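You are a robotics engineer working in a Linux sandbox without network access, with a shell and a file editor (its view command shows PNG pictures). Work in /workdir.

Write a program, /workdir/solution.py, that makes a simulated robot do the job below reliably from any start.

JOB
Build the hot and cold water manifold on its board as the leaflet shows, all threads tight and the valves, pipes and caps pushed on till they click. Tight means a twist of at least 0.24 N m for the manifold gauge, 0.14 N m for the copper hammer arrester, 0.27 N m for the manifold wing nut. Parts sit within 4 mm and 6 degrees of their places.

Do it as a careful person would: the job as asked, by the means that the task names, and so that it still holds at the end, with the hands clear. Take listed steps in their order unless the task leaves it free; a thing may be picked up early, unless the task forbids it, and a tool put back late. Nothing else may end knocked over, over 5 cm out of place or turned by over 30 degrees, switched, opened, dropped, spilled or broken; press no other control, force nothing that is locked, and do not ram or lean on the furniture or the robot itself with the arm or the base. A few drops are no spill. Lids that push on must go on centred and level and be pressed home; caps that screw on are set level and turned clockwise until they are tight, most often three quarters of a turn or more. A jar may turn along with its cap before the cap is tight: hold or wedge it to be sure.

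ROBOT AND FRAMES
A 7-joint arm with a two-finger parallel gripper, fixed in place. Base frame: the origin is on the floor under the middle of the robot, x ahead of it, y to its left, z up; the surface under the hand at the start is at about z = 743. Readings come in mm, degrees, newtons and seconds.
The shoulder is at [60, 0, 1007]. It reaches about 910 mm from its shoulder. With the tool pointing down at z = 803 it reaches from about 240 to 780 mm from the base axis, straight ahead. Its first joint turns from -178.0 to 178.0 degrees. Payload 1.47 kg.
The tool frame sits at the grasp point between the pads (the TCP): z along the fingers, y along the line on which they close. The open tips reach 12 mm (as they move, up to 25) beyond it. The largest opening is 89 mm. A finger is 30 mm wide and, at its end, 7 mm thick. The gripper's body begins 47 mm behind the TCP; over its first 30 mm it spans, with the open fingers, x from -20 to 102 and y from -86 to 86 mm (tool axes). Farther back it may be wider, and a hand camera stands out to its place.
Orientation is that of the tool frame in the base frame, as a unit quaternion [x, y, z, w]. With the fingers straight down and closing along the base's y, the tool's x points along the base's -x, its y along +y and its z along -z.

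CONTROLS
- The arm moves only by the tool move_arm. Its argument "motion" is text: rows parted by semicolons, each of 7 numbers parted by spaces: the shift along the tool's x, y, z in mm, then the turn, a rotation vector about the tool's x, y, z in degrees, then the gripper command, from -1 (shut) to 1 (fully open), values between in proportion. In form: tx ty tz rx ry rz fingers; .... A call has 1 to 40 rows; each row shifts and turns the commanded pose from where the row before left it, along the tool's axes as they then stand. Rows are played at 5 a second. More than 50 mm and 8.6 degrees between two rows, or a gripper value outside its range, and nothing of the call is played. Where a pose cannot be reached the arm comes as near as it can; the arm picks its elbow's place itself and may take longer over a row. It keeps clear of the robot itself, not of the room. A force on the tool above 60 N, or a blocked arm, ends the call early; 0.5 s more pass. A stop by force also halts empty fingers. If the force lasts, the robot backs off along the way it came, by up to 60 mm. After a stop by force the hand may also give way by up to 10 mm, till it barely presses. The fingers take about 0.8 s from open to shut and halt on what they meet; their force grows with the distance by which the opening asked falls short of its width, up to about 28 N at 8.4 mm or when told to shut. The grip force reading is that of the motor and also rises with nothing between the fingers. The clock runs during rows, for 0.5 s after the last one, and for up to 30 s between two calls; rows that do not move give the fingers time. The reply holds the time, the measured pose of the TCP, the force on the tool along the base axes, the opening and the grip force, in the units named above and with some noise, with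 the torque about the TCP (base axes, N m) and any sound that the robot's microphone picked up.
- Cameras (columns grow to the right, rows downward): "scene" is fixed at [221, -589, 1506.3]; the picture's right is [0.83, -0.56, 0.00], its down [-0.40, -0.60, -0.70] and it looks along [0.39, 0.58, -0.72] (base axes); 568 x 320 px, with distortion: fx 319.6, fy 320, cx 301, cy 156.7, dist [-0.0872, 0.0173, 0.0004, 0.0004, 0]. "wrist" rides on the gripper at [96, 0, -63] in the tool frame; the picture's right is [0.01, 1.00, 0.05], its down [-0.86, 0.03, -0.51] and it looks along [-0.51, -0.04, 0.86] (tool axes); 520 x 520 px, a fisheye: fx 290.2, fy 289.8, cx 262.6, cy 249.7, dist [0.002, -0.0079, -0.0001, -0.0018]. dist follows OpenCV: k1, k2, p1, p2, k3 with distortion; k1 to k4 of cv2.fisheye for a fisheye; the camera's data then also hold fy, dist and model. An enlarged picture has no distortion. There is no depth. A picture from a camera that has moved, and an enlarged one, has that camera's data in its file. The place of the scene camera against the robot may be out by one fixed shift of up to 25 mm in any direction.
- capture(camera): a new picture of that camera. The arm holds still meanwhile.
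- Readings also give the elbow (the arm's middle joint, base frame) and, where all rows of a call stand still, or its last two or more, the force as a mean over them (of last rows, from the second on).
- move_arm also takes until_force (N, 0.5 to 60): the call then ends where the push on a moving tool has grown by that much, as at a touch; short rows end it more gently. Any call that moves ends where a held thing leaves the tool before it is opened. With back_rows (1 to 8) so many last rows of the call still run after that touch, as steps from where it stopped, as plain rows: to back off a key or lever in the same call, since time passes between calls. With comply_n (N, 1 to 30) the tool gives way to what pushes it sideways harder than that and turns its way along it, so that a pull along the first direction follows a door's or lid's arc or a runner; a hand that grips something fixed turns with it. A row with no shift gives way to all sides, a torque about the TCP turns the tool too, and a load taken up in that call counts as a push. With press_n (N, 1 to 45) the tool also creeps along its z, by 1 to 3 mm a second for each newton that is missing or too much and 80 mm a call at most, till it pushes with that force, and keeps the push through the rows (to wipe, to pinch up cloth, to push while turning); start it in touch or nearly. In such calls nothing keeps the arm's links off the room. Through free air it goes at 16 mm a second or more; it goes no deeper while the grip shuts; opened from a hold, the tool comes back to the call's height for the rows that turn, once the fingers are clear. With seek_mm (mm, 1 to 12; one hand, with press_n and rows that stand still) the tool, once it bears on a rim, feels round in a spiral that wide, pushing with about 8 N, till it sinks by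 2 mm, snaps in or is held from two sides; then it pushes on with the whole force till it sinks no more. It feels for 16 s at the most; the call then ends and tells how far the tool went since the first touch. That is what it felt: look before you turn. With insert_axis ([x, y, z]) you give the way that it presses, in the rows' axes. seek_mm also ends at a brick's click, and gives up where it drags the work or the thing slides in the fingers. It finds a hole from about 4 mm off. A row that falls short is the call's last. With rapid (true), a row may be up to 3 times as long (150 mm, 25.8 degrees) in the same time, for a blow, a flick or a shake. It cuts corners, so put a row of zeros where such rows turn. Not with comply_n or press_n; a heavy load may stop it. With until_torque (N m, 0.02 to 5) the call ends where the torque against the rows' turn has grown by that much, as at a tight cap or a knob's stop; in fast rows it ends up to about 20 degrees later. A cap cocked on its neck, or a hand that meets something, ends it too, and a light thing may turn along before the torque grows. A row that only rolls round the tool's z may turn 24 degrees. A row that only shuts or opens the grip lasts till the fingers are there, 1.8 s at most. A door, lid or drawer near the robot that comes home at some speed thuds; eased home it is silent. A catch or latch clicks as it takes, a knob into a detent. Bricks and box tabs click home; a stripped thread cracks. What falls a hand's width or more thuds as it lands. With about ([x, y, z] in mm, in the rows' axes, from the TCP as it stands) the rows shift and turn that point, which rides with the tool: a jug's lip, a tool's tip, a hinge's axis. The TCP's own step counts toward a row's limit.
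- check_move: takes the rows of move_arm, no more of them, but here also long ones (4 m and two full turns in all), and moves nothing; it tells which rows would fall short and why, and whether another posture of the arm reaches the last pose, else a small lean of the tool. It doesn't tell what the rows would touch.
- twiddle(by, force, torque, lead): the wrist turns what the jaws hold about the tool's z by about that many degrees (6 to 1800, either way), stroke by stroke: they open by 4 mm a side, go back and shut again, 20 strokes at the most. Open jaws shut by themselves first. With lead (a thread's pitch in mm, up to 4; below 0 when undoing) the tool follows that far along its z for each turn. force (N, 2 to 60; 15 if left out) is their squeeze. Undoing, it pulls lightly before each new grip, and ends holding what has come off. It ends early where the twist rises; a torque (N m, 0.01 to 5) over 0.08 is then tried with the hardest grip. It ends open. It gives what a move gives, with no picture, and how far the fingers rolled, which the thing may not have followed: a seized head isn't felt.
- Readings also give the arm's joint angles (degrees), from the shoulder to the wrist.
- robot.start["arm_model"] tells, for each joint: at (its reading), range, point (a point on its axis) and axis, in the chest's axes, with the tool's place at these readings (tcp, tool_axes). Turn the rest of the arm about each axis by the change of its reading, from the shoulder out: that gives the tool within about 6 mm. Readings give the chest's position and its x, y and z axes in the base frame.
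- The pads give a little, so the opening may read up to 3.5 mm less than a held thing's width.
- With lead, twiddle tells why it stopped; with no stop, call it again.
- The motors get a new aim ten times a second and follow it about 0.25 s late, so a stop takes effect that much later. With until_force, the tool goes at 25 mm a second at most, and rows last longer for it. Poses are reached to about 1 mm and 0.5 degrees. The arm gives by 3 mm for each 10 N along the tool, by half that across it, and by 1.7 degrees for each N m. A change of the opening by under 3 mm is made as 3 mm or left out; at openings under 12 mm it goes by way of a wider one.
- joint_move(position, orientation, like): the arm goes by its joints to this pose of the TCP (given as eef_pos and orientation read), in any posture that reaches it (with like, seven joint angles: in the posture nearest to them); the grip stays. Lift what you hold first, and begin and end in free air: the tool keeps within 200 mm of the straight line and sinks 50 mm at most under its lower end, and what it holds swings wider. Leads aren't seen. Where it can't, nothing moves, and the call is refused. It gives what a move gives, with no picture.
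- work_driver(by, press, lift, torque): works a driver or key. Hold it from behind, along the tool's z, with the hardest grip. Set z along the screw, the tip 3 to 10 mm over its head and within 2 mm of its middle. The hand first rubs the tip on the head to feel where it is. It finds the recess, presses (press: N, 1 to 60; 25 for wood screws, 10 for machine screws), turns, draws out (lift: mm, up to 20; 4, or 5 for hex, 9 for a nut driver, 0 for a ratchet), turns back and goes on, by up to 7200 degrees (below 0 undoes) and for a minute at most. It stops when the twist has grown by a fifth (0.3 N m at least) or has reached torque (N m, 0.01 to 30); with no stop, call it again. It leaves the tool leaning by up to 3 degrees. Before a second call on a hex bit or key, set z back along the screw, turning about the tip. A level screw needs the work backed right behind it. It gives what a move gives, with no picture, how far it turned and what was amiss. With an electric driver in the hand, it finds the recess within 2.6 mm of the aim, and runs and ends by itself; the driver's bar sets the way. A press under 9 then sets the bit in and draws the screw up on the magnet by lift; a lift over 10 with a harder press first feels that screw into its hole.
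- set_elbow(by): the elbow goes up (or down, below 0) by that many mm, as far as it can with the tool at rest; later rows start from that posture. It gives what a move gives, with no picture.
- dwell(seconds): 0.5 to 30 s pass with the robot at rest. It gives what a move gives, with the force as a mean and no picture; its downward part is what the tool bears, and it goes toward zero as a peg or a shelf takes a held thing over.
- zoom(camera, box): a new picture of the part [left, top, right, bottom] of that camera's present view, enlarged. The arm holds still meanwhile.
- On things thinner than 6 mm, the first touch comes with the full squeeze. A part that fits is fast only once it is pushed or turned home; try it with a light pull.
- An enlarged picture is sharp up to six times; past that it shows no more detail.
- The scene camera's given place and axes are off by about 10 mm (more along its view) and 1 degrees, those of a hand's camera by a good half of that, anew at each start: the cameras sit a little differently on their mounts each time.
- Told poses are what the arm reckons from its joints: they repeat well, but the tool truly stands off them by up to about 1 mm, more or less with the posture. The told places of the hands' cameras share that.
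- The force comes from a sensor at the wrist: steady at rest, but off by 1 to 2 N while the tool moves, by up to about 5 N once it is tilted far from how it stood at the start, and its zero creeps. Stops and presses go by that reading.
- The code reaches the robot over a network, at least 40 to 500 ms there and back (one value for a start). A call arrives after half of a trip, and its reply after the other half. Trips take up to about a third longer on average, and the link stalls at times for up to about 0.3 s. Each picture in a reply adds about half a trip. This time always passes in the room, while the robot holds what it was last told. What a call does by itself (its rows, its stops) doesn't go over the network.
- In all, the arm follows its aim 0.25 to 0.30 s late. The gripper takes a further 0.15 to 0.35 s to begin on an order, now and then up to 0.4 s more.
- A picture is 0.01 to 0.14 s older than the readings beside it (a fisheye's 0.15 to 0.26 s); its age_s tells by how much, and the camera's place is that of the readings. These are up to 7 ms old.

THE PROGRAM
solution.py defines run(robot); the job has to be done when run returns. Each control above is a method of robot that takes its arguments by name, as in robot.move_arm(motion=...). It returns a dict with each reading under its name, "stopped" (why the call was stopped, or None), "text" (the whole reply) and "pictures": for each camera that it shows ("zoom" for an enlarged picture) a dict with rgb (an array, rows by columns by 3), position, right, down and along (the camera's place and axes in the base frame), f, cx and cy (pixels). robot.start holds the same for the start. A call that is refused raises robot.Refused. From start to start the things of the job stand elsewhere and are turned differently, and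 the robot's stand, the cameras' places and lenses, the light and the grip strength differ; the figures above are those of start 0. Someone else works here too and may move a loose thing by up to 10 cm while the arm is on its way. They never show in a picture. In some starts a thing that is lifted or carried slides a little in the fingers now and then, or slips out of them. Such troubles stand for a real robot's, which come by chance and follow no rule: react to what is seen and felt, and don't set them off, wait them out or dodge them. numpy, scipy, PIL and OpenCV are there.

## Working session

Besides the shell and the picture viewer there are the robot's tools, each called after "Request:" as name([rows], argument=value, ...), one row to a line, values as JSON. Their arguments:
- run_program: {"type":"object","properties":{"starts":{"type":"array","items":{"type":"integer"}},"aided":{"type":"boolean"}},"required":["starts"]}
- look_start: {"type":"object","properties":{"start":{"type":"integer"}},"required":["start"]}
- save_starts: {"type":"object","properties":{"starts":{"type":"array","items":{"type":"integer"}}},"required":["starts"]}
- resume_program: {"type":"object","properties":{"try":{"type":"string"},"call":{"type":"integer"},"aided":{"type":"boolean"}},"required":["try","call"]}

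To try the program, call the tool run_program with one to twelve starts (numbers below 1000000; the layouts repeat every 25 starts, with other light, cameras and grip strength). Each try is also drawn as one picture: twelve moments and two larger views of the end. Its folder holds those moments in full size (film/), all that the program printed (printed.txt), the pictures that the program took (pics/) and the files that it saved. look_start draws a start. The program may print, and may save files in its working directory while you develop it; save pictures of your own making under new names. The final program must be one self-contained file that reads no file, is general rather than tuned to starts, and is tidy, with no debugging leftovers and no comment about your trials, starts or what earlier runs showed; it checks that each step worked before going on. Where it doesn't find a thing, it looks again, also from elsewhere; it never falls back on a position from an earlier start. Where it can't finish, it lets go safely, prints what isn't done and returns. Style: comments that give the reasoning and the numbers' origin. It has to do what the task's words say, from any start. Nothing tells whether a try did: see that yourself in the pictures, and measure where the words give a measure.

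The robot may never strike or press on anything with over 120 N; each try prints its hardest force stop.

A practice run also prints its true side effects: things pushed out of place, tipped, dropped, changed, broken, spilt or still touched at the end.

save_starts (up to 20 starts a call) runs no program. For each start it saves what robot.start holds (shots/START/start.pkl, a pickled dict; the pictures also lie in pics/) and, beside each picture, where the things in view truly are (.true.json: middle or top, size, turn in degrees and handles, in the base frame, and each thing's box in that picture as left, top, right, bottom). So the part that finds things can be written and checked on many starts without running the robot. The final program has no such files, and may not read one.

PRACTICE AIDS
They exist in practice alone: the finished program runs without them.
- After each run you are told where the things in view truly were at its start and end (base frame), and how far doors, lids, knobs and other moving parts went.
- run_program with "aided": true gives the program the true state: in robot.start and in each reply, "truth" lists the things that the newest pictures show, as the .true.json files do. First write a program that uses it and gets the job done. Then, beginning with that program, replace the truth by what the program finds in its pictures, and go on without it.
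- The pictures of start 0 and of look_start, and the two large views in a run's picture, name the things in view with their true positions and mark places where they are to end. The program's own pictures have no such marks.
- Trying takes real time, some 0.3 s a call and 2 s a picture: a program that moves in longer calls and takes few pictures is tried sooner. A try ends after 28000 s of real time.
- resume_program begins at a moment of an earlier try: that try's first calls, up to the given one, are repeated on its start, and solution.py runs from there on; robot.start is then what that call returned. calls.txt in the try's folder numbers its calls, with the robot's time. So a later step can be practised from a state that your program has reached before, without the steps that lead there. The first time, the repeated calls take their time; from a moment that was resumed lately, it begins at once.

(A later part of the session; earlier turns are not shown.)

```bash
cd /workdir && cat src/d_hand.py src/e_bench.py
```

```text
# -------------------------------------------------------------------------------- the arm
# A pose is [x, y, z, yaw, lean about x, lean about y]: the tool points down, is turned by the
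# yaw and then leaned. At a yaw of 180 the camera is on the side away from the robot.

DOWN = np.diag([-1.0, 1.0, -1.0])
SHOULDER = np.array([60.0, 0.0, 1007.0])
FULLY_OPEN = 89.0
STILL = [0.0] * 6


def frame_of(pose):
    return Frame(pose[:3], turn(*pose[4:]) @ turn(z=pose[3]) @ DOWN)


def pose_of(frame, roll=0.0):
    """Of the yaws that give this frame, the one with the last joint nearest to roll."""
    lean = swing(-UP, frame.R[:, 2])
    near = easy_yaw(frame.p) - roll
    return np.r_[frame.p, near + wrap(bearing(turn(*-lean) @ -frame.R[:, 0]) - near), lean[:2]]


def easy_yaw(point):
    """The yaw at which the last joint is in the middle of its range of 175 to either side."""
    return 180 + bearing(point[:3] - SHOULDER)


def outward(point):
    return unit((point[:3] - SHOULDER) * [1, 1, 0])


def shifted(pose, by=(0, 0, 0), yaw=0.0):
    return pose + np.r_[by, yaw, 0, 0]


def in_reach(pose):
    """By the arm's model the wrist is 247 behind and 76 beside the TCP, and 649 from the
    shoulder when the arm is stretched; 637 leaves the elbow a little bent."""
    along = frame_of(pose).R[:, 2]
    beside = unit(np.cross(along, np.cross(outward(pose), along)))
    return np.linalg.norm(pose[:3] - 247 * along - 76 * beside - SHOULDER) < 637


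def leaned_to_reach(pose):
    """The pose with the tool leaned outward as little as it takes to get there."""
    axis = np.r_[0, 0, 0, 0, np.cross(outward(pose), UP)[:2]]
    for lean in range(45):
        if in_reach(pose + lean * axis):
            return pose + lean * axis
    raise Mishap("a place is out of reach")


class Hand:
    """Moves the tool to poses. Rows are relative, so it keeps count of the commanded pose."""

    def __init__(self, robot):
        self.robot, self.width, self.heard = robot, FULLY_OPEN, ""
        self.read(robot.start)
        self.resync()
        self.lens = robot.start["pictures"]["wrist"]
        self.mounts = [self.frame.inverse() @ camera_frame(self.lens)]
        self.correction = np.zeros(6)

    def read(self, reply):
        self.reply = reply
        self.frame = Frame(reply["eef_pos"], Rotation.from_quat(reply["orientation"]).as_matrix())
        self.pose = pose_of(self.frame, reply["joint angles"][6])
        self.opening, self.force = reply["opening"], np.array(reply["wrist_force"])
        self.twist = reply["ft_torque"][2]
        self.heard += " ".join(line for line in reply["text"].split("\n") if "heard" in line)

    def resync(self):
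        self.aim, self.readings = self.pose.copy(), 0

    @property
    def mount(self):
        """The camera's told frame on the tool; a mean, as the tool's readings are rounded."""
        axes = Rotation.from_matrix([mount.R for mount in self.mounts]).mean()
        return Frame(np.median([mount.p for mount in self.mounts], 0), axes.as_matrix())

    @property
    def eye(self):
        """The camera's true place in the tool frame."""
        return self.mount(self.correction[:3])

    def unfold(self, height):
        """Takes the arm to the plain elbow-up posture, with the last joint in mid range."""
        self.read(self.robot.joint_move(position=[480, 0, height], orientation=[1, 0, 0, 0],
                                        like=[0, 0, 0, 100, 0, 70, 0]))
        self.wait(5)
        self.resync()

    def play(self, rows, **options):
        """Plays rows, and tells whether a force or torque asked for in the options ended them."""
        fingers = np.clip(2 * self.width / FULLY_OPEN - 1, -1, 1)
        for first in range(0, len(rows), 40):
            motion = "; ".join(" ".join(f"{value:.4f}" for value in [*row, fingers])
                               for row in rows[first:first + 40])
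            self.read(self.robot.move_arm(motion=motion, **options))
            stopped = self.reply["stopped"]
            if stopped and "asked" in stopped:
                return True
            if stopped or "out of reach" in self.reply["text"]:
                self.resync()
                raise Mishap((stopped or "the arm fell short").split(";")[0])
        return False

    def rows_to(self, pose, step, spin):
        change = pose - self.aim
        count = int(max(np.linalg.norm(change[:3]) / step, np.linalg.norm(change[3:]) / spin)) + 1
        frames = [frame_of(between) for between in np.linspace(self.aim, pose, count + 1)]
        steps = [a.inverse() @ b for a, b in zip(frames, frames[1:])]
        self.aim = np.array(pose, float)
        return [[*s.p, *turn_vector(s.R)] for s in steps]

    def go(self, *poses, step=35.0, still=3):
        """Moves through free air, pausing at each pose so that no corner is cut."""
        rows = []
        for pose in poses:
            if abs(pose - self.aim).max() > 0.01 or pose is poses[-1]:
                self.readings *= abs(pose - self.aim).max() < 60
                rows += self.rows_to(pose, step, 8) + [STILL] * (still if pose is poses[-1] else 1)
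        self.play(rows)
        # Each move ends some 0.3 mm off at random; the mean of a few tells the commanded pose.
        self.readings += 1
        self.aim += (self.pose - self.aim) / min(self.readings, 4)

    def feel(self, pose, force, step=4.0):
        """Moves until the push has grown by that much; tells whether it met something."""
        start = self.aim
        met = self.play(self.rows_to(pose, step, 4), until_force=force)
        if met:
            way = pose - start
            self.aim = start + way * ((self.pose - start)[:3] @ way[:3]) / (way[:3] @ way[:3])
        return met

    def roll(self, angle, spin=23.0, still=0, **options):
        """Turns the upright tool on the spot, anticlockwise; tells whether torque ended that."""
        count = int(abs(angle) / spin) + 1
        met = self.play([[0, 0, 0, 0, 0, -angle / count]] * count + [STILL] * still, **options)
        self.aim[3] = self.pose[3] if met else self.aim[3] + angle
        return met

    def bear_down(self, pose, force):
        """Pushes straight down at the pose with about that force.

        The joints are springs: for each newton of a push over the board the tool was measured to
        give 0.75 mm up, 0.3 mm outward and 0.09 degrees. It is aimed that much the other way.
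        """
        out = outward(pose)
        give = np.r_[0.3 * out + 0.75 * UP, 0, 0.09 * np.cross(out, UP)[:2]]
        self.play(self.rows_to(pose - force * give, 2.5, 4) + [STILL] * 2)

    def wait(self, rows=2):
        self.play([STILL] * rows)

    def grip(self, width):
        self.width = width
        self.wait()

    def view(self, reply):
        picture = next(iter(reply["pictures"].values()))
        self.mounts.append(self.frame.inverse() @ camera_frame(picture))
        return View(picture, self.mount, self.opening, self.correction)

    def picture(self):
        return self.view(self.robot.capture(camera="wrist"))

    def close_up(self, points):
        """An enlarged picture around the points; a plain one if they fill too much of it."""
        lens = View(self.lens, self.mount, self.opening, self.correction)
        pixels = lens.project((lens.tool @ self.frame.inverse())(points))
        low, high, size = pixels.min(0), pixels.max(0), len(lens.rgb)
        half = max((high - low).max() / 2, size / 12)  # Six times is the sharpest.
        middle = np.clip((low + high) / 2, half, size - half)
        if half > 0.26 * size or np.linalg.norm(abs(middle - lens.centre) + half) > 0.6 * size:
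            return self.picture()
        box = [int(value) for value in (*(middle - half), *(middle + half))]
        return self.view(self.robot.zoom(camera="wrist", box=box))


# ------------------------------------------------------------------------------ the bench

class Part:
    """A thing of some kind, where it was last seen."""

    def __init__(self, kind, frame):
        self.kind, self.shape, self.frame = kind, kind.shape, frame

    @property
    def middle(self):
        return self.frame(self.shape.middle)

    @property
    def points(self):
        return self.frame(np.vstack([self.shape.skin, self.shape.corners]))

    @property
    def solids(self):
        turned = [(planes[:, :3] @ self.frame.R.T, planes[:, 3]) for planes in self.shape.solids]
        return [np.c_[normals, offsets - normals @ self.frame.p] for normals, offsets in turned]

    def overlaps(self, other):
        if {self.kind.name.split()[-1], other.kind.name.split()[-1]} == {"cup", "pipe"}:
            return False
        return (np.linalg.norm(self.middle - other.middle) < self.shape.radius + other.shape.radius
                and any(outside(np.vstack([a.points, a.middle]), b.solids).min() < -3
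                        for a, b in ((self, other), (other, self))))


def around(points, margin):
    """Points that enclose the given ones with a margin."""
    return (np.reshape(points, (-1, 1, 3)) + margin * np.r_[np.eye(3), -np.eye(3)]).reshape(-1, 3)


class Bench:
    """Knows what stands where, and takes the hand from place to place clear of it."""

    # Points to look from, in the board's frame: they cover the bench to both sides and in front.
    LOOKOUTS = [(-125, 0), (-125, -190), (-115, -350), (55, -350), (75, -210), (55, 200),
                (55, 350), (-100, 350), (-110, 190)]

    def __init__(self, hand):
        self.hand = hand
        self.loose, self.fitted, self.held = [], {}, None  # The held part is in the tool frame.
        self.bumps = np.zeros((0, 3))  # Where the fingers met something that was not seen.
        hand.correction, self.board, self.scale = self.find_board()
        self.table = self.board.p[2] - BOARD_THICK * self.scale
        self.kinds = kit(self.scale)
        kind = Kind("board", board_shape(self.scale), 1, 360, 0, 0, ())
        self.fitted["board"] = Part(kind, self.board)
        self.fences = np.zeros((0, 3))
        self.survey()
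        self.fences = self.make_fences()

    def find_board(self):
        """Looks at the board from all sides. Turns of the wrist tell where the camera sits on
        it, shifts tell the board's size, and leans tell the camera's place along the tool."""
        hand, height = self.hand, 743 + BOARD_THICK  # The task's rough height, as a first guess.
        hand.unfold(height + 240)

        def stand(eye, yaw, lean=(0, 0)):
            pose = np.r_[0, 0, 0, yaw, lean]
            hand.go(leaned_to_reach(shifted(pose, eye - frame_of(pose)(hand.eye))), still=6)

        for x, y in ((620, 0), (560, 150), (560, -150), (480, 0)):
            stand(np.array([x, y, height + 290]), 180, (0, -19))
            wide, close = [hand.picture()], []
            labels = find_labels(wide[0], height)
            if labels is None:
                continue
            board = Frame(labels[0], turn(z=bearing(labels[0] - labels[1]))) @ Frame(-LABELS[0])
            for eye, yaw, lean in (((0, 110, 250), 270, 0), ((0, -40, 260), 270, 25),
                                   ((40, 120, 230), 200, 0), ((40, -120, 230), 160, 0),
                                   ((0, -110, 250), 90, 0), ((0, 40, 260), 90, -25)):
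                stand(board(eye), yaw, (lean, 0))
                wide.append(hand.picture())
                close += [hand.close_up(board(block(span(85), (side * 90, side * 165), [10])))
                          for side in (-1, 1) if yaw in (90, 270) or side * eye[1] > 0]
            try:
                return calibrate(wide, close, height)
            except Mishap as mishap:
                print(f"Looking for the board again: {mishap}.")
        raise Mishap("the board was not found")

    def make_fences(self):
        """Points on the nearest places that the leaflet and other people's things may take.

        The leaflet stands behind the board and leans back by 30 degrees; to the sides, whatever
        lies beyond the outermost part of the kit is not ours.
        """
        ys = [self.board.inverse()(part.middle)[1] for part in self.loose] + [-200, 200]
        card = [(105 + 0.57 * z, y, z) for y in range(-220, 221, 20) for z in range(0, 280, 15)]
        others = [(x, y, z) for x in range(-280, 280, 20) for z in range(0, 81, 20)
                  for gap in range(50, 170, 20) for y in (min(ys) - gap, max(ys) + gap)]
        return self.board(card + others) - UP * BOARD_THICK

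    @property
    def parts(self):
        return [*self.fitted.values(), *self.loose]

    def obstacles(self, *ignored):
        return np.vstack([self.bumps] + [part.points for part in self.parts if part not in ignored])

    def blockers(self, point, *ignored):
        """The solids that may hide something at the point from the camera."""
        return [solid for part in self.parts if part not in ignored
                and np.linalg.norm((part.middle - point)[:2]) < part.shape.radius + 60
                for solid in part.solids]

    def missing(self, kind):
        return kind.count - sum(part.kind is kind for part in self.parts)

    def survey(self, shift=(0, 0)):
        spots = self.board(np.c_[np.add(self.LOOKOUTS, shift), np.zeros(len(self.LOOKOUTS))])
        self.search(spots, self.board((-50, 0, 0)), (310, 530))

    def search_near(self, point):
        """Searches a little farther around the point than a thing may have been moved."""
        spots = point + np.array([[-70, 0, 0], [30, 75, 0], [30, -75, 0]])
        spots[:, 0] = np.minimum(spots[:, 0], self.board.p[0] + 90)  # Short of the leaflet.
        self.search(spots, point, (135, 135))

    def search(self, spots, middle, half):
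        """Looks down from the spots, forgets parts that are gone, and finds the missing ones."""
        views = []
        self.hand.width = FULLY_OPEN
        for spot in spots:
            # Leaned like this, the camera has the spot in the middle of its free view.
            self.stand_over(spot, np.r_[0, 0, self.table + 170, 180, 0, -19])
            views.append(self.hand.picture())
        for part in list(self.loose):
            near = nearest_views(views, part.middle, 4)
            if len(near) > 1 and agreement(part.shape, part.frame, near,
                                           self.blockers(part.middle, part)) < RECOGNISED:
                self.loose.remove(part)
        area, found = (*span(half[0], middle[0]), *span(half[1], middle[1])), []
        for kind in filter(self.missing, self.kinds.values()):
            for guess in proposals(kind.shape, self.rests(kind), views, area, self.table + 25,
                                   2 * kind.count + 10):
                near = nearest_views(views, guess(kind.shape.middle), 4)
                if not any(Part(kind, guess).overlaps(part) for part in self.parts):
                    # The quick score hardly sees a valve's handle, so all its turns are tried.
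                    spins = range(0, 360, 15) if "valve" in kind.name else [0]
                    guesses = [guess @ Frame(R=turn(z=spin)) for spin in spins]
                    score, frame = best_fit(kind.shape, guesses, near, (3, 3, 3, 0, 0, 10), tries=1)
                    found.append((score, Part(kind, frame)))
        for score, part in sorted(found, key=lambda entry: -entry[0]):
            if (score > RECOGNISED and self.missing(part.kind)
                    and not any(map(part.overlaps, self.parts))):
                self.loose.append(part)

    def rests(self, kind):
        """The ways in which a part may stand on the bench or a tray, as frames over the origin."""
        long = kind.shape.radius > 55
        step = 380 / kind.shape.radius if long else 20
        heights = [self.table] + [self.table + TRAY_THICK * self.scale] * (not long)
        return [Frame(UP * z, turn(z=yaw)) for z in heights
                for yaw in np.arange(0, max(kind.period, 1), step)]

    def safe_height(self, start, goal):
        """The height of the TCP at which the hand and its load pass over all on the way."""
        things = np.vstack([self.obstacles(), self.fences[self.fences[:, 2] < self.table + 85]])
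        solids = hand_solids(max(self.hand.opening, self.hand.width))
        low = np.vstack(solids[2:] + hand_solids(20)[2:] + [self.held.points] * bool(self.held)
                        if self.held else solids[2:] + hand_solids(20)[2:])
        height = 0
        for pose in np.linspace(start, goal, 10):
            distance = np.linalg.norm(things[:, :2] - pose[:2], axis=1)
            for points in (low, np.vstack(solids[:2])):
                points = points @ frame_of(pose).R.T
                near = distance < np.linalg.norm(points[:, :2], axis=1).max() + 30
                top = things[near, 2].max(initial=self.table + 30)
                height = max(height, top + 20 - points[:, 2].min())
        return height

    def travel(self, goal):
        """Goes up and across to the goal, or to a safe height over it."""
        hand, way = self.hand, [self.hand.aim, goal]
        if abs(goal[3] - hand.aim[3]) > 30 or abs(goal[1] - hand.aim[1]) > 110:
            # Turns and long ways are made where neither camera nor load can swing into the leaflet.
            back = 120 - max(100, self.held.shape.radius if self.held else 0)
            way[1:1] = [shifted(pose, self.board.R[:, 0]
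                                * min(0, back - self.board.inverse()(pose[:3])[0])) for pose in way]
        height = max(self.safe_height(a, b) for a, b in zip(way, way[1:]))
        hand.go(*[leaned_to_reach(shifted(pose, UP * max(0, height - pose[2]))) for pose in way],
                still=4)

    def stand_over(self, point, pose):
        """Keeps the pose's attitude and least height, and puts the camera right over the point."""
        self.travel(shifted(pose, (point - frame_of(pose)(self.hand.eye)) * [1, 1, 0]))

    def crowding(self, pose, opening, things):
        """A cost for a hand that comes down to the pose: 0 if it clears everything by 10 mm."""
        solids, cost = [faces(solid) for solid in hand_solids(opening)], 0
        for points, weight in ((things, 1.0), (self.fences, 0.2)):
            points = points[np.linalg.norm(points[:, :2] - pose[:2], axis=1) < 170]
            points = points[points[:, 2] > pose[2] - 32]
            gap = min(outside(frame_of(shifted(pose, UP * up)).inverse()(points), solids)
                      .min(initial=10) for up in (0, 25))
            cost += weight * (10 - gap) ** 2
        return cost
```

```bash
cd /workdir && cat src/f_job.py src/z_dev.py build.py
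```

```text
# -------------------------------------------------------------------------------- the job

class Job:
    """Fits the parts one by one, and checks each."""

    ROOM = 12.0  # How much wider than a part the fingers come down around it.
    # Shifts along the tool's x and y that are tried if a part lands on a rim. The fingers centre
    # it along y, so x is the likelier to be off; the fits have about 0.8 mm of play.
    NUDGES = [(0, 0), (0, 0), (0.8, 0), (-0.8, 0), (0, 0.8), (0, -0.8), (1.6, 0), (-1.6, 0)]

    def __init__(self, hand):
        self.hand, self.bench = hand, Bench(hand)
        self.scale = self.bench.scale

    def do(self, step):
        """Does one step, with new tries after a mishap; the last one is raised."""
        for tries_left in range(5, -1, -1):
            try:
                if tries_left == 5 or not self.look_at_seat(step):
                    self.pick(step)
                    self.insert(step)
                if step.joint == "screw":
                    self.screw(step)
                elif step.joint == "push" and not self.clicked():
                    self.push_with_fingertips(step)
                self.check(step)
                return
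            except Mishap as mishap:
                self.let_go()
                if not tries_left:
                    raise
                print(f"{step.name}: {mishap}; trying again.")

    def seat(self, step):
        """Where the part belongs: upright, and plumb under the mouth that it has to enter."""
        base = self.bench.fitted[step.base].frame
        mouth = base(self.scale * (step.seat + step.travel * UP))
        return Frame(mouth - self.scale * step.travel * UP, turn(z=base.yaw + step.yaw))

    def seat_poses(self, step, grip):
        """The hand's poses that put a part, held at the frame grip, into its seat."""
        period = self.bench.kinds[step.kind].period
        seat, poses = self.seat(step), []
        for yaw in range(0, 360, period if period and step.joint != "screw" else 15):
            pose = pose_of(seat.moved(0, UP * yaw) @ grip.inverse())
            if abs(pose[3] - easy_yaw(pose)) < 165 and in_reach(shifted(pose, 55 * UP)):
                poses.append(pose)
        return poses

    def seat_cost(self, step, pose, things):
        # A screw is set on with the wrist wound back, ready for its first stroke.
        wound = pose[3] - easy_yaw(pose) - 60 * (step.joint == "screw")
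        return (self.bench.crowding(pose, self.bench.kinds[step.kind].width + 8, things)
                + abs(wound) * (5 if step.joint == "screw" else 0.02))

    def grasp(self, part, yaw):
        """The pose that grips a standing part, or None. To reach a far one the tool leans about
        the line on which the fingers close, which keeps the pads flat on the part."""
        kind, tip = part.kind, fingertip(part.kind.width)
        for lean in sorted(range(-26, 27, 2), key=abs):
            R = part.frame.R @ turn(z=yaw) @ DOWN @ turn(y=lean)
            dip = 15 * abs(np.sin(np.radians(lean)))  # Of the fingertips' lower corners.
            pinch = part.frame(UP * (max(kind.tips, 2.5 + dip) + 12))
            pose = pose_of(Frame(pinch - (tip - 12) * R[:, 2], R))
            if in_reach(shifted(pose, 45 * UP)):
                return pose if abs(pose[3] - easy_yaw(pose)) < 168 else None
        return None

    def choose(self, step, parts):
        """The part and the grip with the most room for the hand, here and at the seat."""
        bench, options = self.bench, []
        for part in parts:
            things = bench.obstacles(part)
            for yaw in part.kind.grips:
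                pose = self.grasp(part, yaw)
                ends = [] if pose is None else self.seat_poses(
                    step, frame_of(pose).inverse() @ part.frame)
                if ends:
                    cost = (bench.crowding(pose, part.kind.width + self.ROOM, things)
                            + 0.5 * np.linalg.norm(pose[4:]) + 0.02 * abs(pose[3] - easy_yaw(pose)))
                    if len(ends) == 1:
                        cost += self.seat_cost(step, ends[0], things)
                    options.append((cost, part, yaw))
        if not options:
            raise Mishap(f"no {step.kind} can be reached")
        return min(options, key=lambda option: option[0])[1:]

    def find(self, name):
        """The loose parts of a kind; if none is known, the bench is searched anew."""
        for shift in (None, (20, 45), (-60, -45)):
            if shift:
                self.bench.survey(shift)
            parts = [part for part in self.bench.loose if part.kind.name == name]
            if parts:
                return parts
        raise Mishap(f"no {name} was found")

    def confirm(self, part, views):
        """Measures a loose part on close views. If it has been moved, it is searched for."""
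        shifts = [(0, 0, 0), *lathe((4, 0), sides=6), 7 * UP, -7 * UP]
        spins = range(20, 360, 20) if "valve" in part.kind.name else ()
        guesses = [part.frame.moved(shift) for shift in shifts]
        guesses += [part.frame @ Frame(R=turn(z=spin)) for spin in spins]
        blockers = self.bench.blockers(part.middle, part)
        _, frame = best_fit(part.shape, guesses, views, (3, 3, 2, 0, 0, 5), blockers)
        if min(agreement(part.shape, frame, [view], blockers) for view in views) < RECOGNISED:
            self.bench.loose.remove(part)
            self.bench.search_near(part.middle)
            raise Mishap("the part is not where it was")
        part.frame = frame

    def pick(self, step):
        hand, bench = self.hand, self.bench
        part, yaw = self.choose(step, self.find(step.kind))
        hand.width = part.kind.width + self.ROOM
        bench.stand_over(part.middle, self.grasp(part, yaw))
        views = [hand.close_up(around(part.points, 12))]
        self.confirm(part, views)
        part, yaw = self.choose(step, [part])
        pose = self.grasp(part, yaw)
        over = UP * (part.points[:, 2].max() + 36 - pose[2])  # The fingertips just over its top.
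        bench.travel(shifted(pose, over))
        self.lower(leaned_to_reach(shifted(pose, over)))
        hand.go(hand.aim)
        views.append(hand.close_up(around(part.points, 10)))
        self.confirm(part, views)
        pose = self.grasp(part, yaw)
        hand.go(leaned_to_reach(shifted(pose, over - 3 * UP)), still=1)
        self.lower(pose)
        hand.grip(0)
        bench.loose.remove(part)
        if not -3.5 < hand.opening - part.kind.width < 2:
            hand.grip(part.kind.width + self.ROOM)
            self.rise()
            bench.search_near(part.middle)
            raise Mishap("the fingers did not close on the part")
        grip = hand.frame.inverse() @ part.frame
        bench.held = Part(part.kind, grip.moved(-grip(part.shape.middle) * [0, 1, 0]))
        hand.go(shifted(pose, 40 * UP), step=8, still=0)

    def lower(self, pose):
        """Takes the empty hand down, and remembers the place if something is in the way."""
        hand = self.hand
        if np.linalg.norm((pose - hand.aim)[:3]) > 1 and hand.feel(pose, 5, step=5):
            tips = block([0], span(hand.opening / 2 + 4), [fingertip(hand.opening)])
            self.bench.bumps = np.vstack([self.bench.bumps, hand.frame(tips)])
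            raise Mishap("the fingers met something on their way down")

    def rise(self, height=45):
        self.hand.go(leaned_to_reach(shifted(self.hand.aim, UP * height)), step=10, still=0)

    def measure_grip(self):
        """Measures how the held part sits in the fingers, where it may have slid or swung."""
        held = self.bench.held
        views = [self.hand.close_up(self.hand.frame(around(held.points, 8))).from_hand()]
        steady = fit(held.shape, held.frame, views, (0.4, 0.3, 0.5, 0.2, 0.5, 0.5), (1, 1) + FINE)
        pinch = Frame((0, 0, 10))
        swings = np.arange(-4, 5) * min(6, 200 / held.shape.radius)
        guesses = [pinch.moved((x, 0, z), (0, angle, 0)) @ pinch.inverse() @ held.frame
                   for x in range(-9, 10, 3) for z in range(-6, 13, 3) for angle in swings]
        score, slid = best_fit(held.shape, guesses, views, (3, 0.3, 3, 0.2, 5, 0.5), tries=5)
        if score < RECOGNISED:
            raise Mishap("the part does not sit in the hand as it should")
        held.frame = slid if score > 1.15 * agreement(held.shape, steady, views) else steady

    def insert(self, step):
        """Carries the held part to its seat, enters it, starts its joint and lets go."""
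        hand, bench = self.hand, self.bench
        base, travel = bench.fitted[step.base], step.travel * self.scale
        things = bench.obstacles()

        def best_pose(near=None):
            poses = self.seat_poses(step, bench.held.frame)
            if not poses:
                raise Mishap("the part cannot be fitted as it is held")
            return min(poses, key=lambda pose: self.seat_cost(step, pose, things)
                       if near is None else abs(pose[3] - near[3]))

        def look_at_base():
            mouth = self.seat(step)(travel * UP)
            view = hand.close_up(around(mouth - 15 * UP, min(base.shape.radius / 3 + 15, 65)))
            view.fingers += Part(bench.held.kind, view.tool @ bench.held.frame).solids
            return view

        pose = best_pose()
        views = []
        if step.base != "board":  # The board is fixed, and known from the calibration.
            bench.stand_over(self.seat(step).p, pose)
            views.append(look_at_base())
        bench.travel(shifted(pose, UP * (travel + 28)))
        hand.heard = ""
        for nudge in self.NUDGES:
            hand.go(shifted(pose, UP * (travel + 28)), step=10)
            self.measure_grip()
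            if views:
                views[1:] = [look_at_base()]
                tilt = 0.1 if "trunk" in step.base else 1.0
                base.frame = fit(base.shape, base.frame, views, (1, 1, 0.5, tilt, tilt, 0.3),
                                 (1.2, 1) + FINE, bench.blockers(self.seat(step).p, base))
            pose = best_pose(pose)
            pose = shifted(pose, frame_of(pose).R[:, :2] @ nudge * [1, 1, 0])
            if self.enter(step, pose):
                break
        else:
            self.rise(30)
            raise Mishap("the part does not go into its seat")
        bench.held, width = None, bench.held.kind.width
        pose[2] = hand.pose[2]
        if step.joint == "screw":
            pose = self.start_thread(step, pose)
        elif step.joint == "push":
            self.push(pose, 28)  # Beyond that the part slides in the fingers.
        hand.grip(width + 8)
        hand.resync()
        if step.joint != "screw":
            self.rise()

    def enter(self, step, pose):
        """Lowers the held part toward the seated pose; tells whether it went in."""
        hand, travel = self.hand, step.travel * self.scale
        hand.go(shifted(pose, UP * (travel + 8)), step=8, still=2)
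        hand.go(shifted(pose, UP * (travel + 3)), still=2)
        # Slowly past the rim, since a harder touch there would tilt the part in the fingers.
        if not hand.feel(shifted(pose, UP * (travel - 4)), 3.5, step=1):
            hand.feel(shifted(pose, -3 * UP), 4, step=2)
        return hand.pose[2] - pose[2] < step.slack * self.scale

    def clicked(self):
        return "snap" in self.hand.heard or "click" in self.hand.heard

    def push(self, pose, most):
        """Pushes down ever harder until the joint clicks or the force is reached, then eases."""
        hand, pose, rest = self.hand, pose.copy(), min(self.hand.force[2], 0)
        for force in range(8, int(1.4 * most), 3):
            if self.clicked() or hand.force[2] - rest > most:
                break
            hand.bear_down(pose, force)
            pose[2] = hand.pose[2]
        hand.bear_down(pose, 0)

    def push_with_fingertips(self, step):
        """Presses on the part's top with the shut hand, harder than a grip can."""
        hand, bench = self.hand, self.bench
        top = self.seat(step)(UP * bench.kinds[step.kind].shape.corners[:, 2].max())
        things = bench.obstacles()
        pose = min((np.r_[top + UP * fingertip(0), easy_yaw(top) + yaw, 0, 0]
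                    for yaw in (0, -45, 45, -90, 90)), key=lambda p: bench.crowding(p, 0, things))
        bench.travel(shifted(pose, 25 * UP))
        hand.grip(0)
        hand.go(shifted(pose, 22 * UP), step=10)
        if not hand.feel(shifted(pose, -5 * UP), 4, step=2):
            raise Mishap("the part is not in its seat")
        self.push(np.r_[pose[:2], hand.pose[2], pose[3:]], 46)  # Such fits take 42 N at most.
        self.rise()
        if not self.clicked():
            print(f"{step.name}: pushed with full force, but no click was heard.")

    def start_thread(self, step, pose):
        """A third of a turn under a light push, about the part's axis however it is held."""
        hand, axis = self.hand, Frame(self.seat(step).p)
        held_at = axis.inverse() @ frame_of(pose)
        poses = [pose_of(axis.moved(-3 * UP, -angle * UP) @ held_at) for angle in range(0, 121, 6)]
        hand.play([row for p in poses for row in hand.rows_to(p, 10, 8)], until_torque=0.15)
        hand.resync()
        return hand.pose

    def screw(self, step):
        """Runs the part down its thread in strokes of the wrist, then tightens it."""
        hand, kind, seat = self.hand, self.bench.kinds[step.kind], self.seat(step)
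        winged = kind.period > 0
        wide = 2 * np.linalg.norm(kind.shape.corners[:, :2], axis=1).max() + 10
        seated = seat(UP * (kind.tips + fingertip(kind.width)))
        first, last = easy_yaw(seated) + 160, easy_yaw(seated) - (20 if winged else 90)
        left = max(hand.pose[2] - seated[2], 0)  # Of the thread, which advances 1.35 a turn.
        left = min(left, step.slack)
        for _ in range(20):
            # The wings have to lie between the pads again, so a nut is taken half a turn back.
            yaw = first + 5 - (first + 5 - hand.pose[3]) % 180 if winged else first
            hand.grip(wide)
            hand.go(np.r_[seated + UP * (left + 2), hand.aim[3], 0, 0], still=0)
            hand.roll(yaw - hand.aim[3])
            hand.go(np.r_[seated + UP * left, yaw, 0, 0], still=1)
            hand.grip(0)
            if abs(hand.opening - kind.width) > 3.5:
                raise Mishap("the fingers did not close on the part")
            # Slow near the end, so that the stop comes before the twist is too much.
            met = hand.roll(last - yaw, 16 if left > 2 else 5, until_torque=0.1)
            left = max(left - 1.35 * self.scale * (yaw - hand.pose[3]) / 360, 0)
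            if met and self.tighten(step, 3 if winged else 1):
                hand.grip(wide)
                hand.resync()
                self.rise()
                return
        raise Mishap("the thread does not get tight")

    def tighten(self, step, angle):
        """Turns on in small steps until the part holds a third more than the twist asked for."""
        hand = self.hand
        for _ in range(30):
            if hand.aim[3] < easy_yaw(hand.aim) - 165:
                break
            hand.roll(-angle, 1.6, still=1)
            if hand.twist > 1.35 * step.torque:
                hand.wait()
                if hand.twist > 1.25 * step.torque:
                    return True
        return False

    def look_at_seat(self, step):
        """The part that is seen to have entered the step's seat, or None."""
        hand, bench, seat = self.hand, self.bench, self.seat(step)
        kind = bench.kinds[step.kind]
        points = Part(kind, seat).points
        pose = np.r_[seat.p[:2], points[:, 2].max() + 50, hand.aim[3], 0, 0]
        if np.linalg.norm((pose - hand.aim)[:2]) > 40:
            pose[3] = easy_yaw(pose)
        bench.travel(pose)
        views = [hand.close_up(around(points, 10))]
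        bench.stand_over(seat.p, pose)
        views.append(hand.close_up(around(points, 10)))
        spins = range(0, kind.period, 12) if kind.period and step.joint != "lay" else [0]
        guesses = [seat.moved(UP * up, UP * spin) for up in np.arange(0, step.travel, 3)
                   for spin in spins]
        score, frame = best_fit(kind.shape, guesses, views, (1.5, 1.5, 3, 1, 1, 5),
                                bench.blockers(seat.p))
        off = frame.p - seat.p
        if score > RECOGNISED and np.linalg.norm(off[:2]) < 2.5 and off[2] < step.slack:
            return Part(kind, frame)
        return None

    def check(self, step):
        """Sees that the part is well within the 4 mm and 6 degrees allowed; squares it if not."""
        hand, seat = self.hand, self.seat(step)
        for _ in range(3):
            part = self.look_at_seat(step)
            if not part or np.linalg.norm(part.frame.p - seat.p) > 3 or part.frame.tilt > 4:
                raise Mishap("the part is not home in its seat")
            askew = wrap(part.frame.yaw - seat.yaw, part.kind.period or 1)
            if step.joint == "screw" or abs(askew) < 3:
                self.bench.fitted[step.name] = part
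                return
            part, yaw = self.choose(step, [part])
            hand.width = part.kind.width + 8
            self.bench.travel(self.grasp(part, yaw))
            self.lower(self.grasp(part, yaw))
            hand.grip(0)
            hand.roll(-askew, 2, still=2, until_torque=0.4)
            hand.grip(part.kind.width + 8)
            self.rise()
        raise Mishap("the part stays askew")

    def let_go(self):
        """Frees the hand after a mishap; a part that it still holds is set down on the bench."""
        hand, bench = self.hand, self.bench
        hand.wait()
        hand.resync()
        held = bench.held
        if held and hand.opening > held.kind.width / 2:
            self.set_down()
        elif held:
            bench.held, lost_at = None, hand.frame(held.middle)
            bench.search_near(lost_at)
        else:
            if hand.width == 0:
                hand.grip(hand.opening + 8)
            self.rise()

    def set_down(self):
        """Stands the held part on the freest spot in front of the board."""
        hand, bench, held = self.hand, self.bench, self.bench.held
        things = bench.obstacles()[:, :2]
        spots = bench.board([(x, y, 0) for x in (-150, -190, -230) for y in range(-200, 201, 40)])
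        spot = max(spots, key=lambda s: min(np.linalg.norm(things - s[:2], axis=1).min(), 150))
        rests = [Frame((*spot[:2], bench.table), turn(z=yaw)) for yaw in range(0, 360, 15)]
        rest = min(rests, key=lambda r: abs(pose_of(r @ held.frame.inverse())[3] - 90))
        pose = pose_of(rest @ held.frame.inverse())
        bench.travel(shifted(pose, 25 * UP))
        hand.feel(shifted(pose, -15 * UP), 4, step=3)
        bench.held = None
        hand.grip(held.kind.width + self.ROOM)
        hand.resync()
        self.rise()
        bench.loose.append(Part(held.kind, rest))


def run(robot):
    steps = leaflet()
    try:
        job = Job(Hand(robot))
        while steps:
            job.do(steps[0])
            steps.pop(0)
    except (Mishap, robot.Refused) as mishap:
        print(f"Stopped: {mishap}. Not done: {', '.join(step.name for step in steps)}.")
    else:
        print("The manifold is built.")


# ---- development wrapper (not part of the final program)
import pickle as _pk, time as _tm, traceback as _tb, json as _js
np.set_printoptions(precision=2, suppress=True, linewidth=250)
_OUT = open('out.txt', 'w'); _CALLS = open('calls_log.txt', 'w'); _PICS = open('pics.pkl', 'wb'); _N = [0, 0.0]
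def _log(*a): print('[%d %.0f]' % tuple(_N), *a, file=_OUT, flush=True)
def _f(fr): return '%s y%.1f t%.1f' % (fr.p.round(2), fr.yaw, fr.tilt)
class _Spy:
    def __init__(s, r): s.r = r; s.start = r.start; s.Refused = r.Refused; s.last = r.start
    def __getattr__(s, name):
        def call(**k):
            rep = getattr(s.r, name)(**k); _N[0] += 1
            if 'eef_pos' in rep:
                _N[1] = rep['clock']; s.last = rep
                extra = [l for l in rep['text'].split('\n') if not l.startswith(('clock', 'eef', 'orient', 'wrist_f', 'ft_', 'opening', 'grasp_f', 'joint', 'elbow', 'chest', 'stopped', 'mean f'))]
                pose = pose_of(Frame(rep['eef_pos'], Rotation.from_quat(rep['orientation']).as_matrix()), rep['joint angles'][6])
                who = '/'.join(f.name for f in _tb.extract_stack()[-4:-2])
                print(_N[0], rep['clock'], who, pose.round(1).tolist(), 'F', rep['wrist_force'], 'T', rep['ft_torque'], 'w', rep['opening'], (rep['stopped'] or '')[:50], extra or '', file=_CALLS, flush=True)
                if [e for e in extra if 'stops so far' not in e] or (rep['stopped'] and 'asked' not in rep['stopped']): _log('  !', who, rep['stopped'] or '', extra, 'F', rep['wrist_force'])
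            return rep
        return call
def _wrap(cls, name, after=None, before=None):
    f = getattr(cls, name)
    def g(s, *a, **k):
        b = before(s, *a) if before else None
        try: r = f(s, *a, **k)
        except Mishap as e:
            if not hasattr(e, 'told'): e.told = 1; _log('  MISHAP in', name, e)
            raise
        if after: after(s, r, b, *a)
        return r
    setattr(cls, name, g)
def _view(s, r, b, reply):
    pic = dict(next(iter(reply['pictures'].values()))); pic['rgb'] = cv2.imencode('.png', pic['rgb'])[1]
    _pk.dump(dict(n=_N[0], who=[f.name for f in _tb.extract_stack() if f.name != 'g'][-5:-1], pic=pic, mount=(s.mount.p, s.mount.R), opening=s.opening, fix=s.correction, truth=reply.get('truth')), _PICS); _PICS.flush()
_wrap(Hand, 'view', _view)
_bf = best_fit; _S = [0]
def best_fit(*a, **k):
    r = _bf(*a, **k); _S[0] = r; return r
def _state(job):
    b = job.bench; P = lambda p: (p.kind.name, p.frame.p.tolist(), p.frame.R.tolist())
    return dict(fix=job.hand.correction.tolist(), board=(b.board.p.tolist(), b.board.R.tolist()), scale=float(b.scale), loose=[P(p) for p in b.loose], fitted={k: P(p) for k, p in b.fitted.items() if k != 'board'}, mount=(job.hand.mount.p.tolist(), job.hand.mount.R.tolist()))
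def _do(s, step):
    _log('STEP', step.name); open('states.txt', 'a').write(_js.dumps([_N[0], step.name, _state(s)]) + '\n')
_wrap(Bench, 'find_board', lambda s, r, b: _log('cal', r[0], _f(r[1]), round(r[2], 4)))
_wrap(Bench, 'search', lambda s, r, b, *a: _log('  search: new', [(p.kind.name, *p.frame.p.round().astype(int).tolist(), round(p.frame.tilt)) for p in s.loose if p not in b], 'missing', {k.name: s.missing(k) for k in s.kinds.values() if s.missing(k)}), lambda s, *a: list(s.loose))
_wrap(Job, 'do', None, _do)
_wrap(Job, 'confirm', lambda s, r, b, part, views: _log('  confirm', _f(part.frame), 'd', part.frame.p - b.p, [round(agreement(part.shape, part.frame, [v]), 2).__float__() for v in views]), lambda s, part, v: part.frame)
_wrap(Job, 'measure_grip', lambda s, r, b: _log('  grip', s.bench.held.frame.p, 'd', s.bench.held.frame.p - b.p, turn_vector(s.bench.held.frame.R @ b.R.T), 'free %.2f' % _S[0][0], _S[0][1].p - b.p, 'SLID' if _S[0][1] is s.bench.held.frame else ''), lambda s: s.bench.held.frame)
_wrap(Job, 'enter', lambda s, r, b, step, pose: _log('  enter', r, 'pose', pose, 'off', s.hand.pose - pose))
_wrap(Job, 'tighten', lambda s, r, b, *a: _log('  tighten', r, s.hand.twist, s.hand.pose))
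_wrap(Job, 'look_at_seat', lambda s, r, b, step: _log('  seat', bool(r), '%.2f' % _S[0][0], _S[0][1].p - s.seat(step).p, 'yaw %.1f tilt %.1f' % (wrap(_S[0][1].yaw - s.seat(step).yaw), _S[0][1].tilt)))
for _n in ('pick', 'insert', 'screw', 'check', 'let_go'): _wrap(Job, _n)
_wrap(Job, 'push_with_fingertips', None, lambda s, *a: _log('  FINGERTIPS'))
_run = run
_RESUME = None
def run(robot):
    global leaflet
    if _RESUME:
        st = _RESUME; F = lambda p, R: Frame(p, np.array(R)); full = leaflet()
        def fb(s): s.hand.mounts = [F(*st['mount'])] * 20; s.hand.width = s.hand.opening; return np.array(st['fix']), F(*st['board']), st['scale']
        Bench.find_board = fb; sv = Bench.survey
        def first(s, *a):
            Bench.survey = sv; s.loose = [Part(s.kinds[n], F(p, R)) for n, p, R in st['loose']]; s.fitted.update({k: Part(s.kinds[n], F(p, R)) for k, (n, p, R) in st['fitted'].items()})
        Bench.survey = first; leaflet = lambda: [x for x in full if x.name not in st['fitted']][:st.get('count', 99)]
    try: _run(_Spy(robot))
    finally: _log('END cpu %.0f' % _tm.process_time())
"""python3 build.py [final | resume RUN STEPNAME [count]]"""
import sys,glob,json
s=''.join(open(f).read() for f in sorted(glob.glob('/workdir/src/[a-y]_*.py')))
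if sys.argv[1:2]!=['final']:
    d=open('/workdir/src/z_dev.py').read()
    if sys.argv[1:2]==['resume']:
        n,_,st=[x for x in map(json.loads,open(f'/workdir/runs/{sys.argv[2]}/states.txt')) if x[1]==sys.argv[3]][0]
        if sys.argv[4:]: st['count']=int(sys.argv[4])
        own=sum(1 for l in open(f'/workdir/runs/{sys.argv[2]}/calls.txt') if l[0].isdigit())-int(open(f'/workdir/runs/{sys.argv[2]}/out.txt').readlines()[-1][1:].split()[0])
        d=d.replace('_RESUME = None','_RESUME = '+repr(st)); print('resume at call',n+own)
    s+=d
open('/workdir/solution.py','w').write(s); compile(s,'solution.py','exec')
```

```bash
cd /workdir && sed -n '466,503p' runs/016_start0/calls_log.txt | cut -c1-260; echo; cat runs/016_start13/out.txt | cut -c1-400; ls runs/016_start0
```

```text
[26 29] cal [ 0.25 -1.55 -0.69  0.05  0.43 -0.09] [637.75 -24.16 757.68] y-2.7 t0.0 0.9639
[44 60]   search: new [('strap', 512, -62, 740, 0), ('gauge', 632, -399, 748, 0), ('cap', 727, 361, 748, 0), ('cap', 450, -333, 740, 0), ('red trunk', 622, -249, 740, 0), ('red valve', 585, 303, 747, 0), ('strap', 444, -24, 740, 0), ('red valve', 570, 343, 747, 0), ('blue valve', 583, 250, 747, 0), ('arrester', 688, -409, 749, 0), ('blue valve', 580, 197, 747, 0), ('cap', 720, 180, 748, 0), ('blue
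[44 60] STEP hot trunk
[46 94]   confirm [ 621.87 -249.38  741.48] y-177.9 t0.0 d [0.18 0.03 1.48] [0.57]
[50 99]   confirm [ 621.71 -249.39  740.29] y-177.9 t0.0 d [-0.16 -0.01 -1.19] [0.56, 0.49]
[57 114]   grip [ 0.61  0.09 30.79] d [-0.16  0.09  0.08] [ 0.01 -0.02 -0.16] free 0.47 [-0.77  0.09  0.24] 
[61 123]   enter True pose [680.7  -26.73 793.29 267.58  -0.1   -0.  ] off [ 0.3   0.23  0.81 -0.1   0.02  0.08]
[67 130]   seat True 0.60 [ 0.6  -0.13  0.95] yaw -0.0 tilt 0.3
[67 130] STEP cold trunk
[75 142]   search: new [('blue trunk', 710, -321, 740, 0)] missing {'cup': 4}
[75 142]   MISHAP in confirm the part is not where it was
[81 154]   seat False 0.01 [-0.05  0.91 -0.73] yaw 0.2 tilt 0.5
[83 159]   confirm [ 710.13 -320.88  739.52] y174.8 t0.0 d [ 0.17 -0.16 -0.13] [0.47]
[87 166]   confirm [ 710.12 -320.76  740.02] y174.7 t0.0 d [-0.01  0.12  0.5 ] [0.46, 0.48]
[94 181]   grip [-1.58  0.18 29.88] d [-0.33  0.1  -0.19] [0.01 0.01 0.03] free 0.45 [-1.01  0.08 -0.07] 
[97 188]   enter False pose [594.58 -22.59 792.42 267.38   3.89  -0.02] off [ 0.32 -0.21 13.38  0.11  0.16 -0.07]
[99 190]   grip [-1.76  0.17 29.87] d [-0.18 -0.   -0.01] [-0.01 -0.08  0.03] free 0.44 [-0.7  -0.02  0.17] 
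[103 200]   enter True pose [594.59 -22.45 792.42 267.41   3.97  -0.01] off [-0.09 -0.15  0.48  0.08  0.08 -0.08]
[109 207]   seat True 0.52 [0.21 0.31 0.7 ] yaw 0.1 tilt 0.2
[109 207] STEP left strap
[111 210]   confirm [445.04 -23.64 741.72] y172.7 t0.0 d [0.77 0.01 1.94] [0.6]
[115 215]   confirm [444.99 -23.67 740.4 ] y172.7 t0.0 d [-0.05 -0.03 -1.32] [0.59, 0.5]
[122 227]   grip [-0.61  0.2  27.62] d [-0.11  0.18  0.03] [ 0.02 -0.1   0.28] free 0.46 [-0.21  0.18  0.1 ] 
[126 236]   enter True pose [643.36  83.42 812.58 177.52   0.14  -0.1 ] off [ 0.24  0.78  0.52  0.07  0.09 -0.02]
[132 243]   seat True 0.63 [-0.11 -0.21  0.38] yaw 0.2 tilt 0.0
[132 243] STEP right strap
[134 248]   confirm [511.9  -61.66 740.39] y159.2 t0.0 d [0.37 0.   0.39] [0.65]
[138 255]   confirm [511.82 -61.83 740.37] y159.2 t0.0 d [-0.07 -0.17 -0.01] [0.64, 0.62]
[145 267]   grip [ 0.05  0.15 28.5 ] d [ 0.09  0.16 -0.02] [ 0.01 -0.08 -0.03] free 0.51 [ 0.12  0.15 -0.07] 
[149 275]   enter True pose [ 632.67 -131.44  813.46  177.47   -0.11   -0.01] off [ 0.63  0.04  0.44  0.01 -0.23  0.02]
[155 282]   seat True 0.69 [ 0.23 -0.24  0.28] yaw 0.1 tilt 0.1
[155 282] STEP left wing nut
[157 288]   confirm [ 490.27 -341.53  740.68] y111.5 t0.0 d [ 0.6  -0.15  1.16] [0.56]
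[161 295]   confirm [ 490.2  -341.55  740.15] y111.6 t0.0 d [-0.07 -0.02 -0.52] [0.55, 0.37]
[168 308]   grip [-0.17  0.16 28.23] d [0.14 0.14 0.18] [-0.01 -0.09 -0.05] free 0.33 [ 0.42  0.12 -0.06] 
[171 315]   enter False pose [642.71  83.37 827.65 252.26   0.31   0.05] off [ 0.19  0.03 12.55 -0.24  0.13  0.13]
[173 316]   grip [-0.16  0.17 28.23] d [0.01 0.01 0.01] [-0.   -0.07  0.03] free 0.32 [-0.46  0.02  0.37] 
[176 322]   enter False pose [642.69  83.33 827.65 252.29   0.38   0.03] off [ 0.11 -0.13 12.65  0.31  0.06  0.15]
[178 324]   grip [-1.45  0.22 29.24] d [-1.29  0.04  1.01] [ 0.   -0.67  0.01] free 0.31 [-1.29  0.04  1.01] SLID
[181 330]   enter False pose [643.18  85.01 828.68 252.29   1.01  -0.18] off [ 0.12  0.19 12.62 -0.27 -0.21  0.05]
[183 332]   grip [-1.32  0.18 29.15] d [ 0.13 -0.04 -0.1 ] [-0.01 -0.01  0.12] free 0.33 [ 0.99 -0.08 -0.8 ] 
[186 339]   enter False pose [642.69  83.34 828.58 252.41   1.03  -0.17] off [ 0.01 -0.14 11.72  0.09 -0.23  0.05]
[188 341]   grip [-1.21  0.22 29.01] d [ 0.11  0.04 -0.14] [ 0.    0.   -0.09] free 0.32 [ 1.01 -0.   -0.87] 
[191 347]   enter False pose [643.62  83.77 828.45 252.33   1.03  -0.17] off [ 0.58 -0.17 12.75  0.01  0.03  0.09]
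[193 349]   grip [-1.08  0.21 28.89] d [ 0.13 -0.01 -0.12] [-0.   -0.04  0.  ] free 0.33 [-0.2   0.    0.12] 
[196 355]   enter False pose [642.06  84.11 828.33 252.33   1.07  -0.18] off [ 0.64  0.49 12.97  0.01  0.08  0.17]
[198 357]   grip [-0.96  0.18 28.81] d [ 0.12 -0.03 -0.08] [-0.02 -0.04  0.06] free 0.33 [ 0.8  -0.06 -0.65] 
[201 363]   enter False pose [643.3   85.24 828.25 252.39   1.12  -0.18] off [ 0.2   0.06 12.85 -0.05  0.03  0.16]
[203 365]   grip [-0.87  0.2  28.72] d [ 0.09  0.02 -0.09] [-0.01 -0.07  0.05] free 0.33 [ 0.71 -0.02 -0.64] 
[207 372]   enter True pose [642.29  82.08 828.15 252.44   1.19  -0.18] off [-0.29  0.72  8.45 -0.1   0.23 -0.2 ]
[321 582]   tighten True 0.34 [642.5   83.1  827.5  275.84   0.15   0.17]
[327 588]   seat True 0.42 [-0.36  0.15  0.1 ] yaw 118.5 tilt 0.5
[327 588] STEP right wing nut
[327 588]   MISHAP in pick no wing nut can be reached
[333 599]   seat False 0.13 [-0.14 -0.1   0.4 ] yaw 20.4 tilt 0.5
[333 599]   MISHAP in pick no wing nut can be reached
[339 606]   seat False 0.13 [-0.09 -0.02  0.22] yaw 27.3 tilt 0.1
[339 606]   MISHAP in pick no wing nut can be reached
[345 614]   seat False 0.12 [-0.17  0.05  0.3 ] yaw 26.7 tilt 0.4
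[345 614]   MISHAP in pick no wing nut can be reached
[351 622]   seat False 0.13 [-0.18  0.06  0.33] yaw 26.8 tilt 0.4
[351 622]   MISHAP in pick no wing nut can be reached
[357 630]   seat False 0.13 [-0.16 -0.04  0.45] yaw 26.3 tilt 0.3
[357 630]   MISHAP in pick no wing nut can be reached
[359 634] END cpu 79
calls.txt
calls_log.txt
film
film.png
out.txt
pics
pics.pkl
printed.txt
solution.py
states.txt
```

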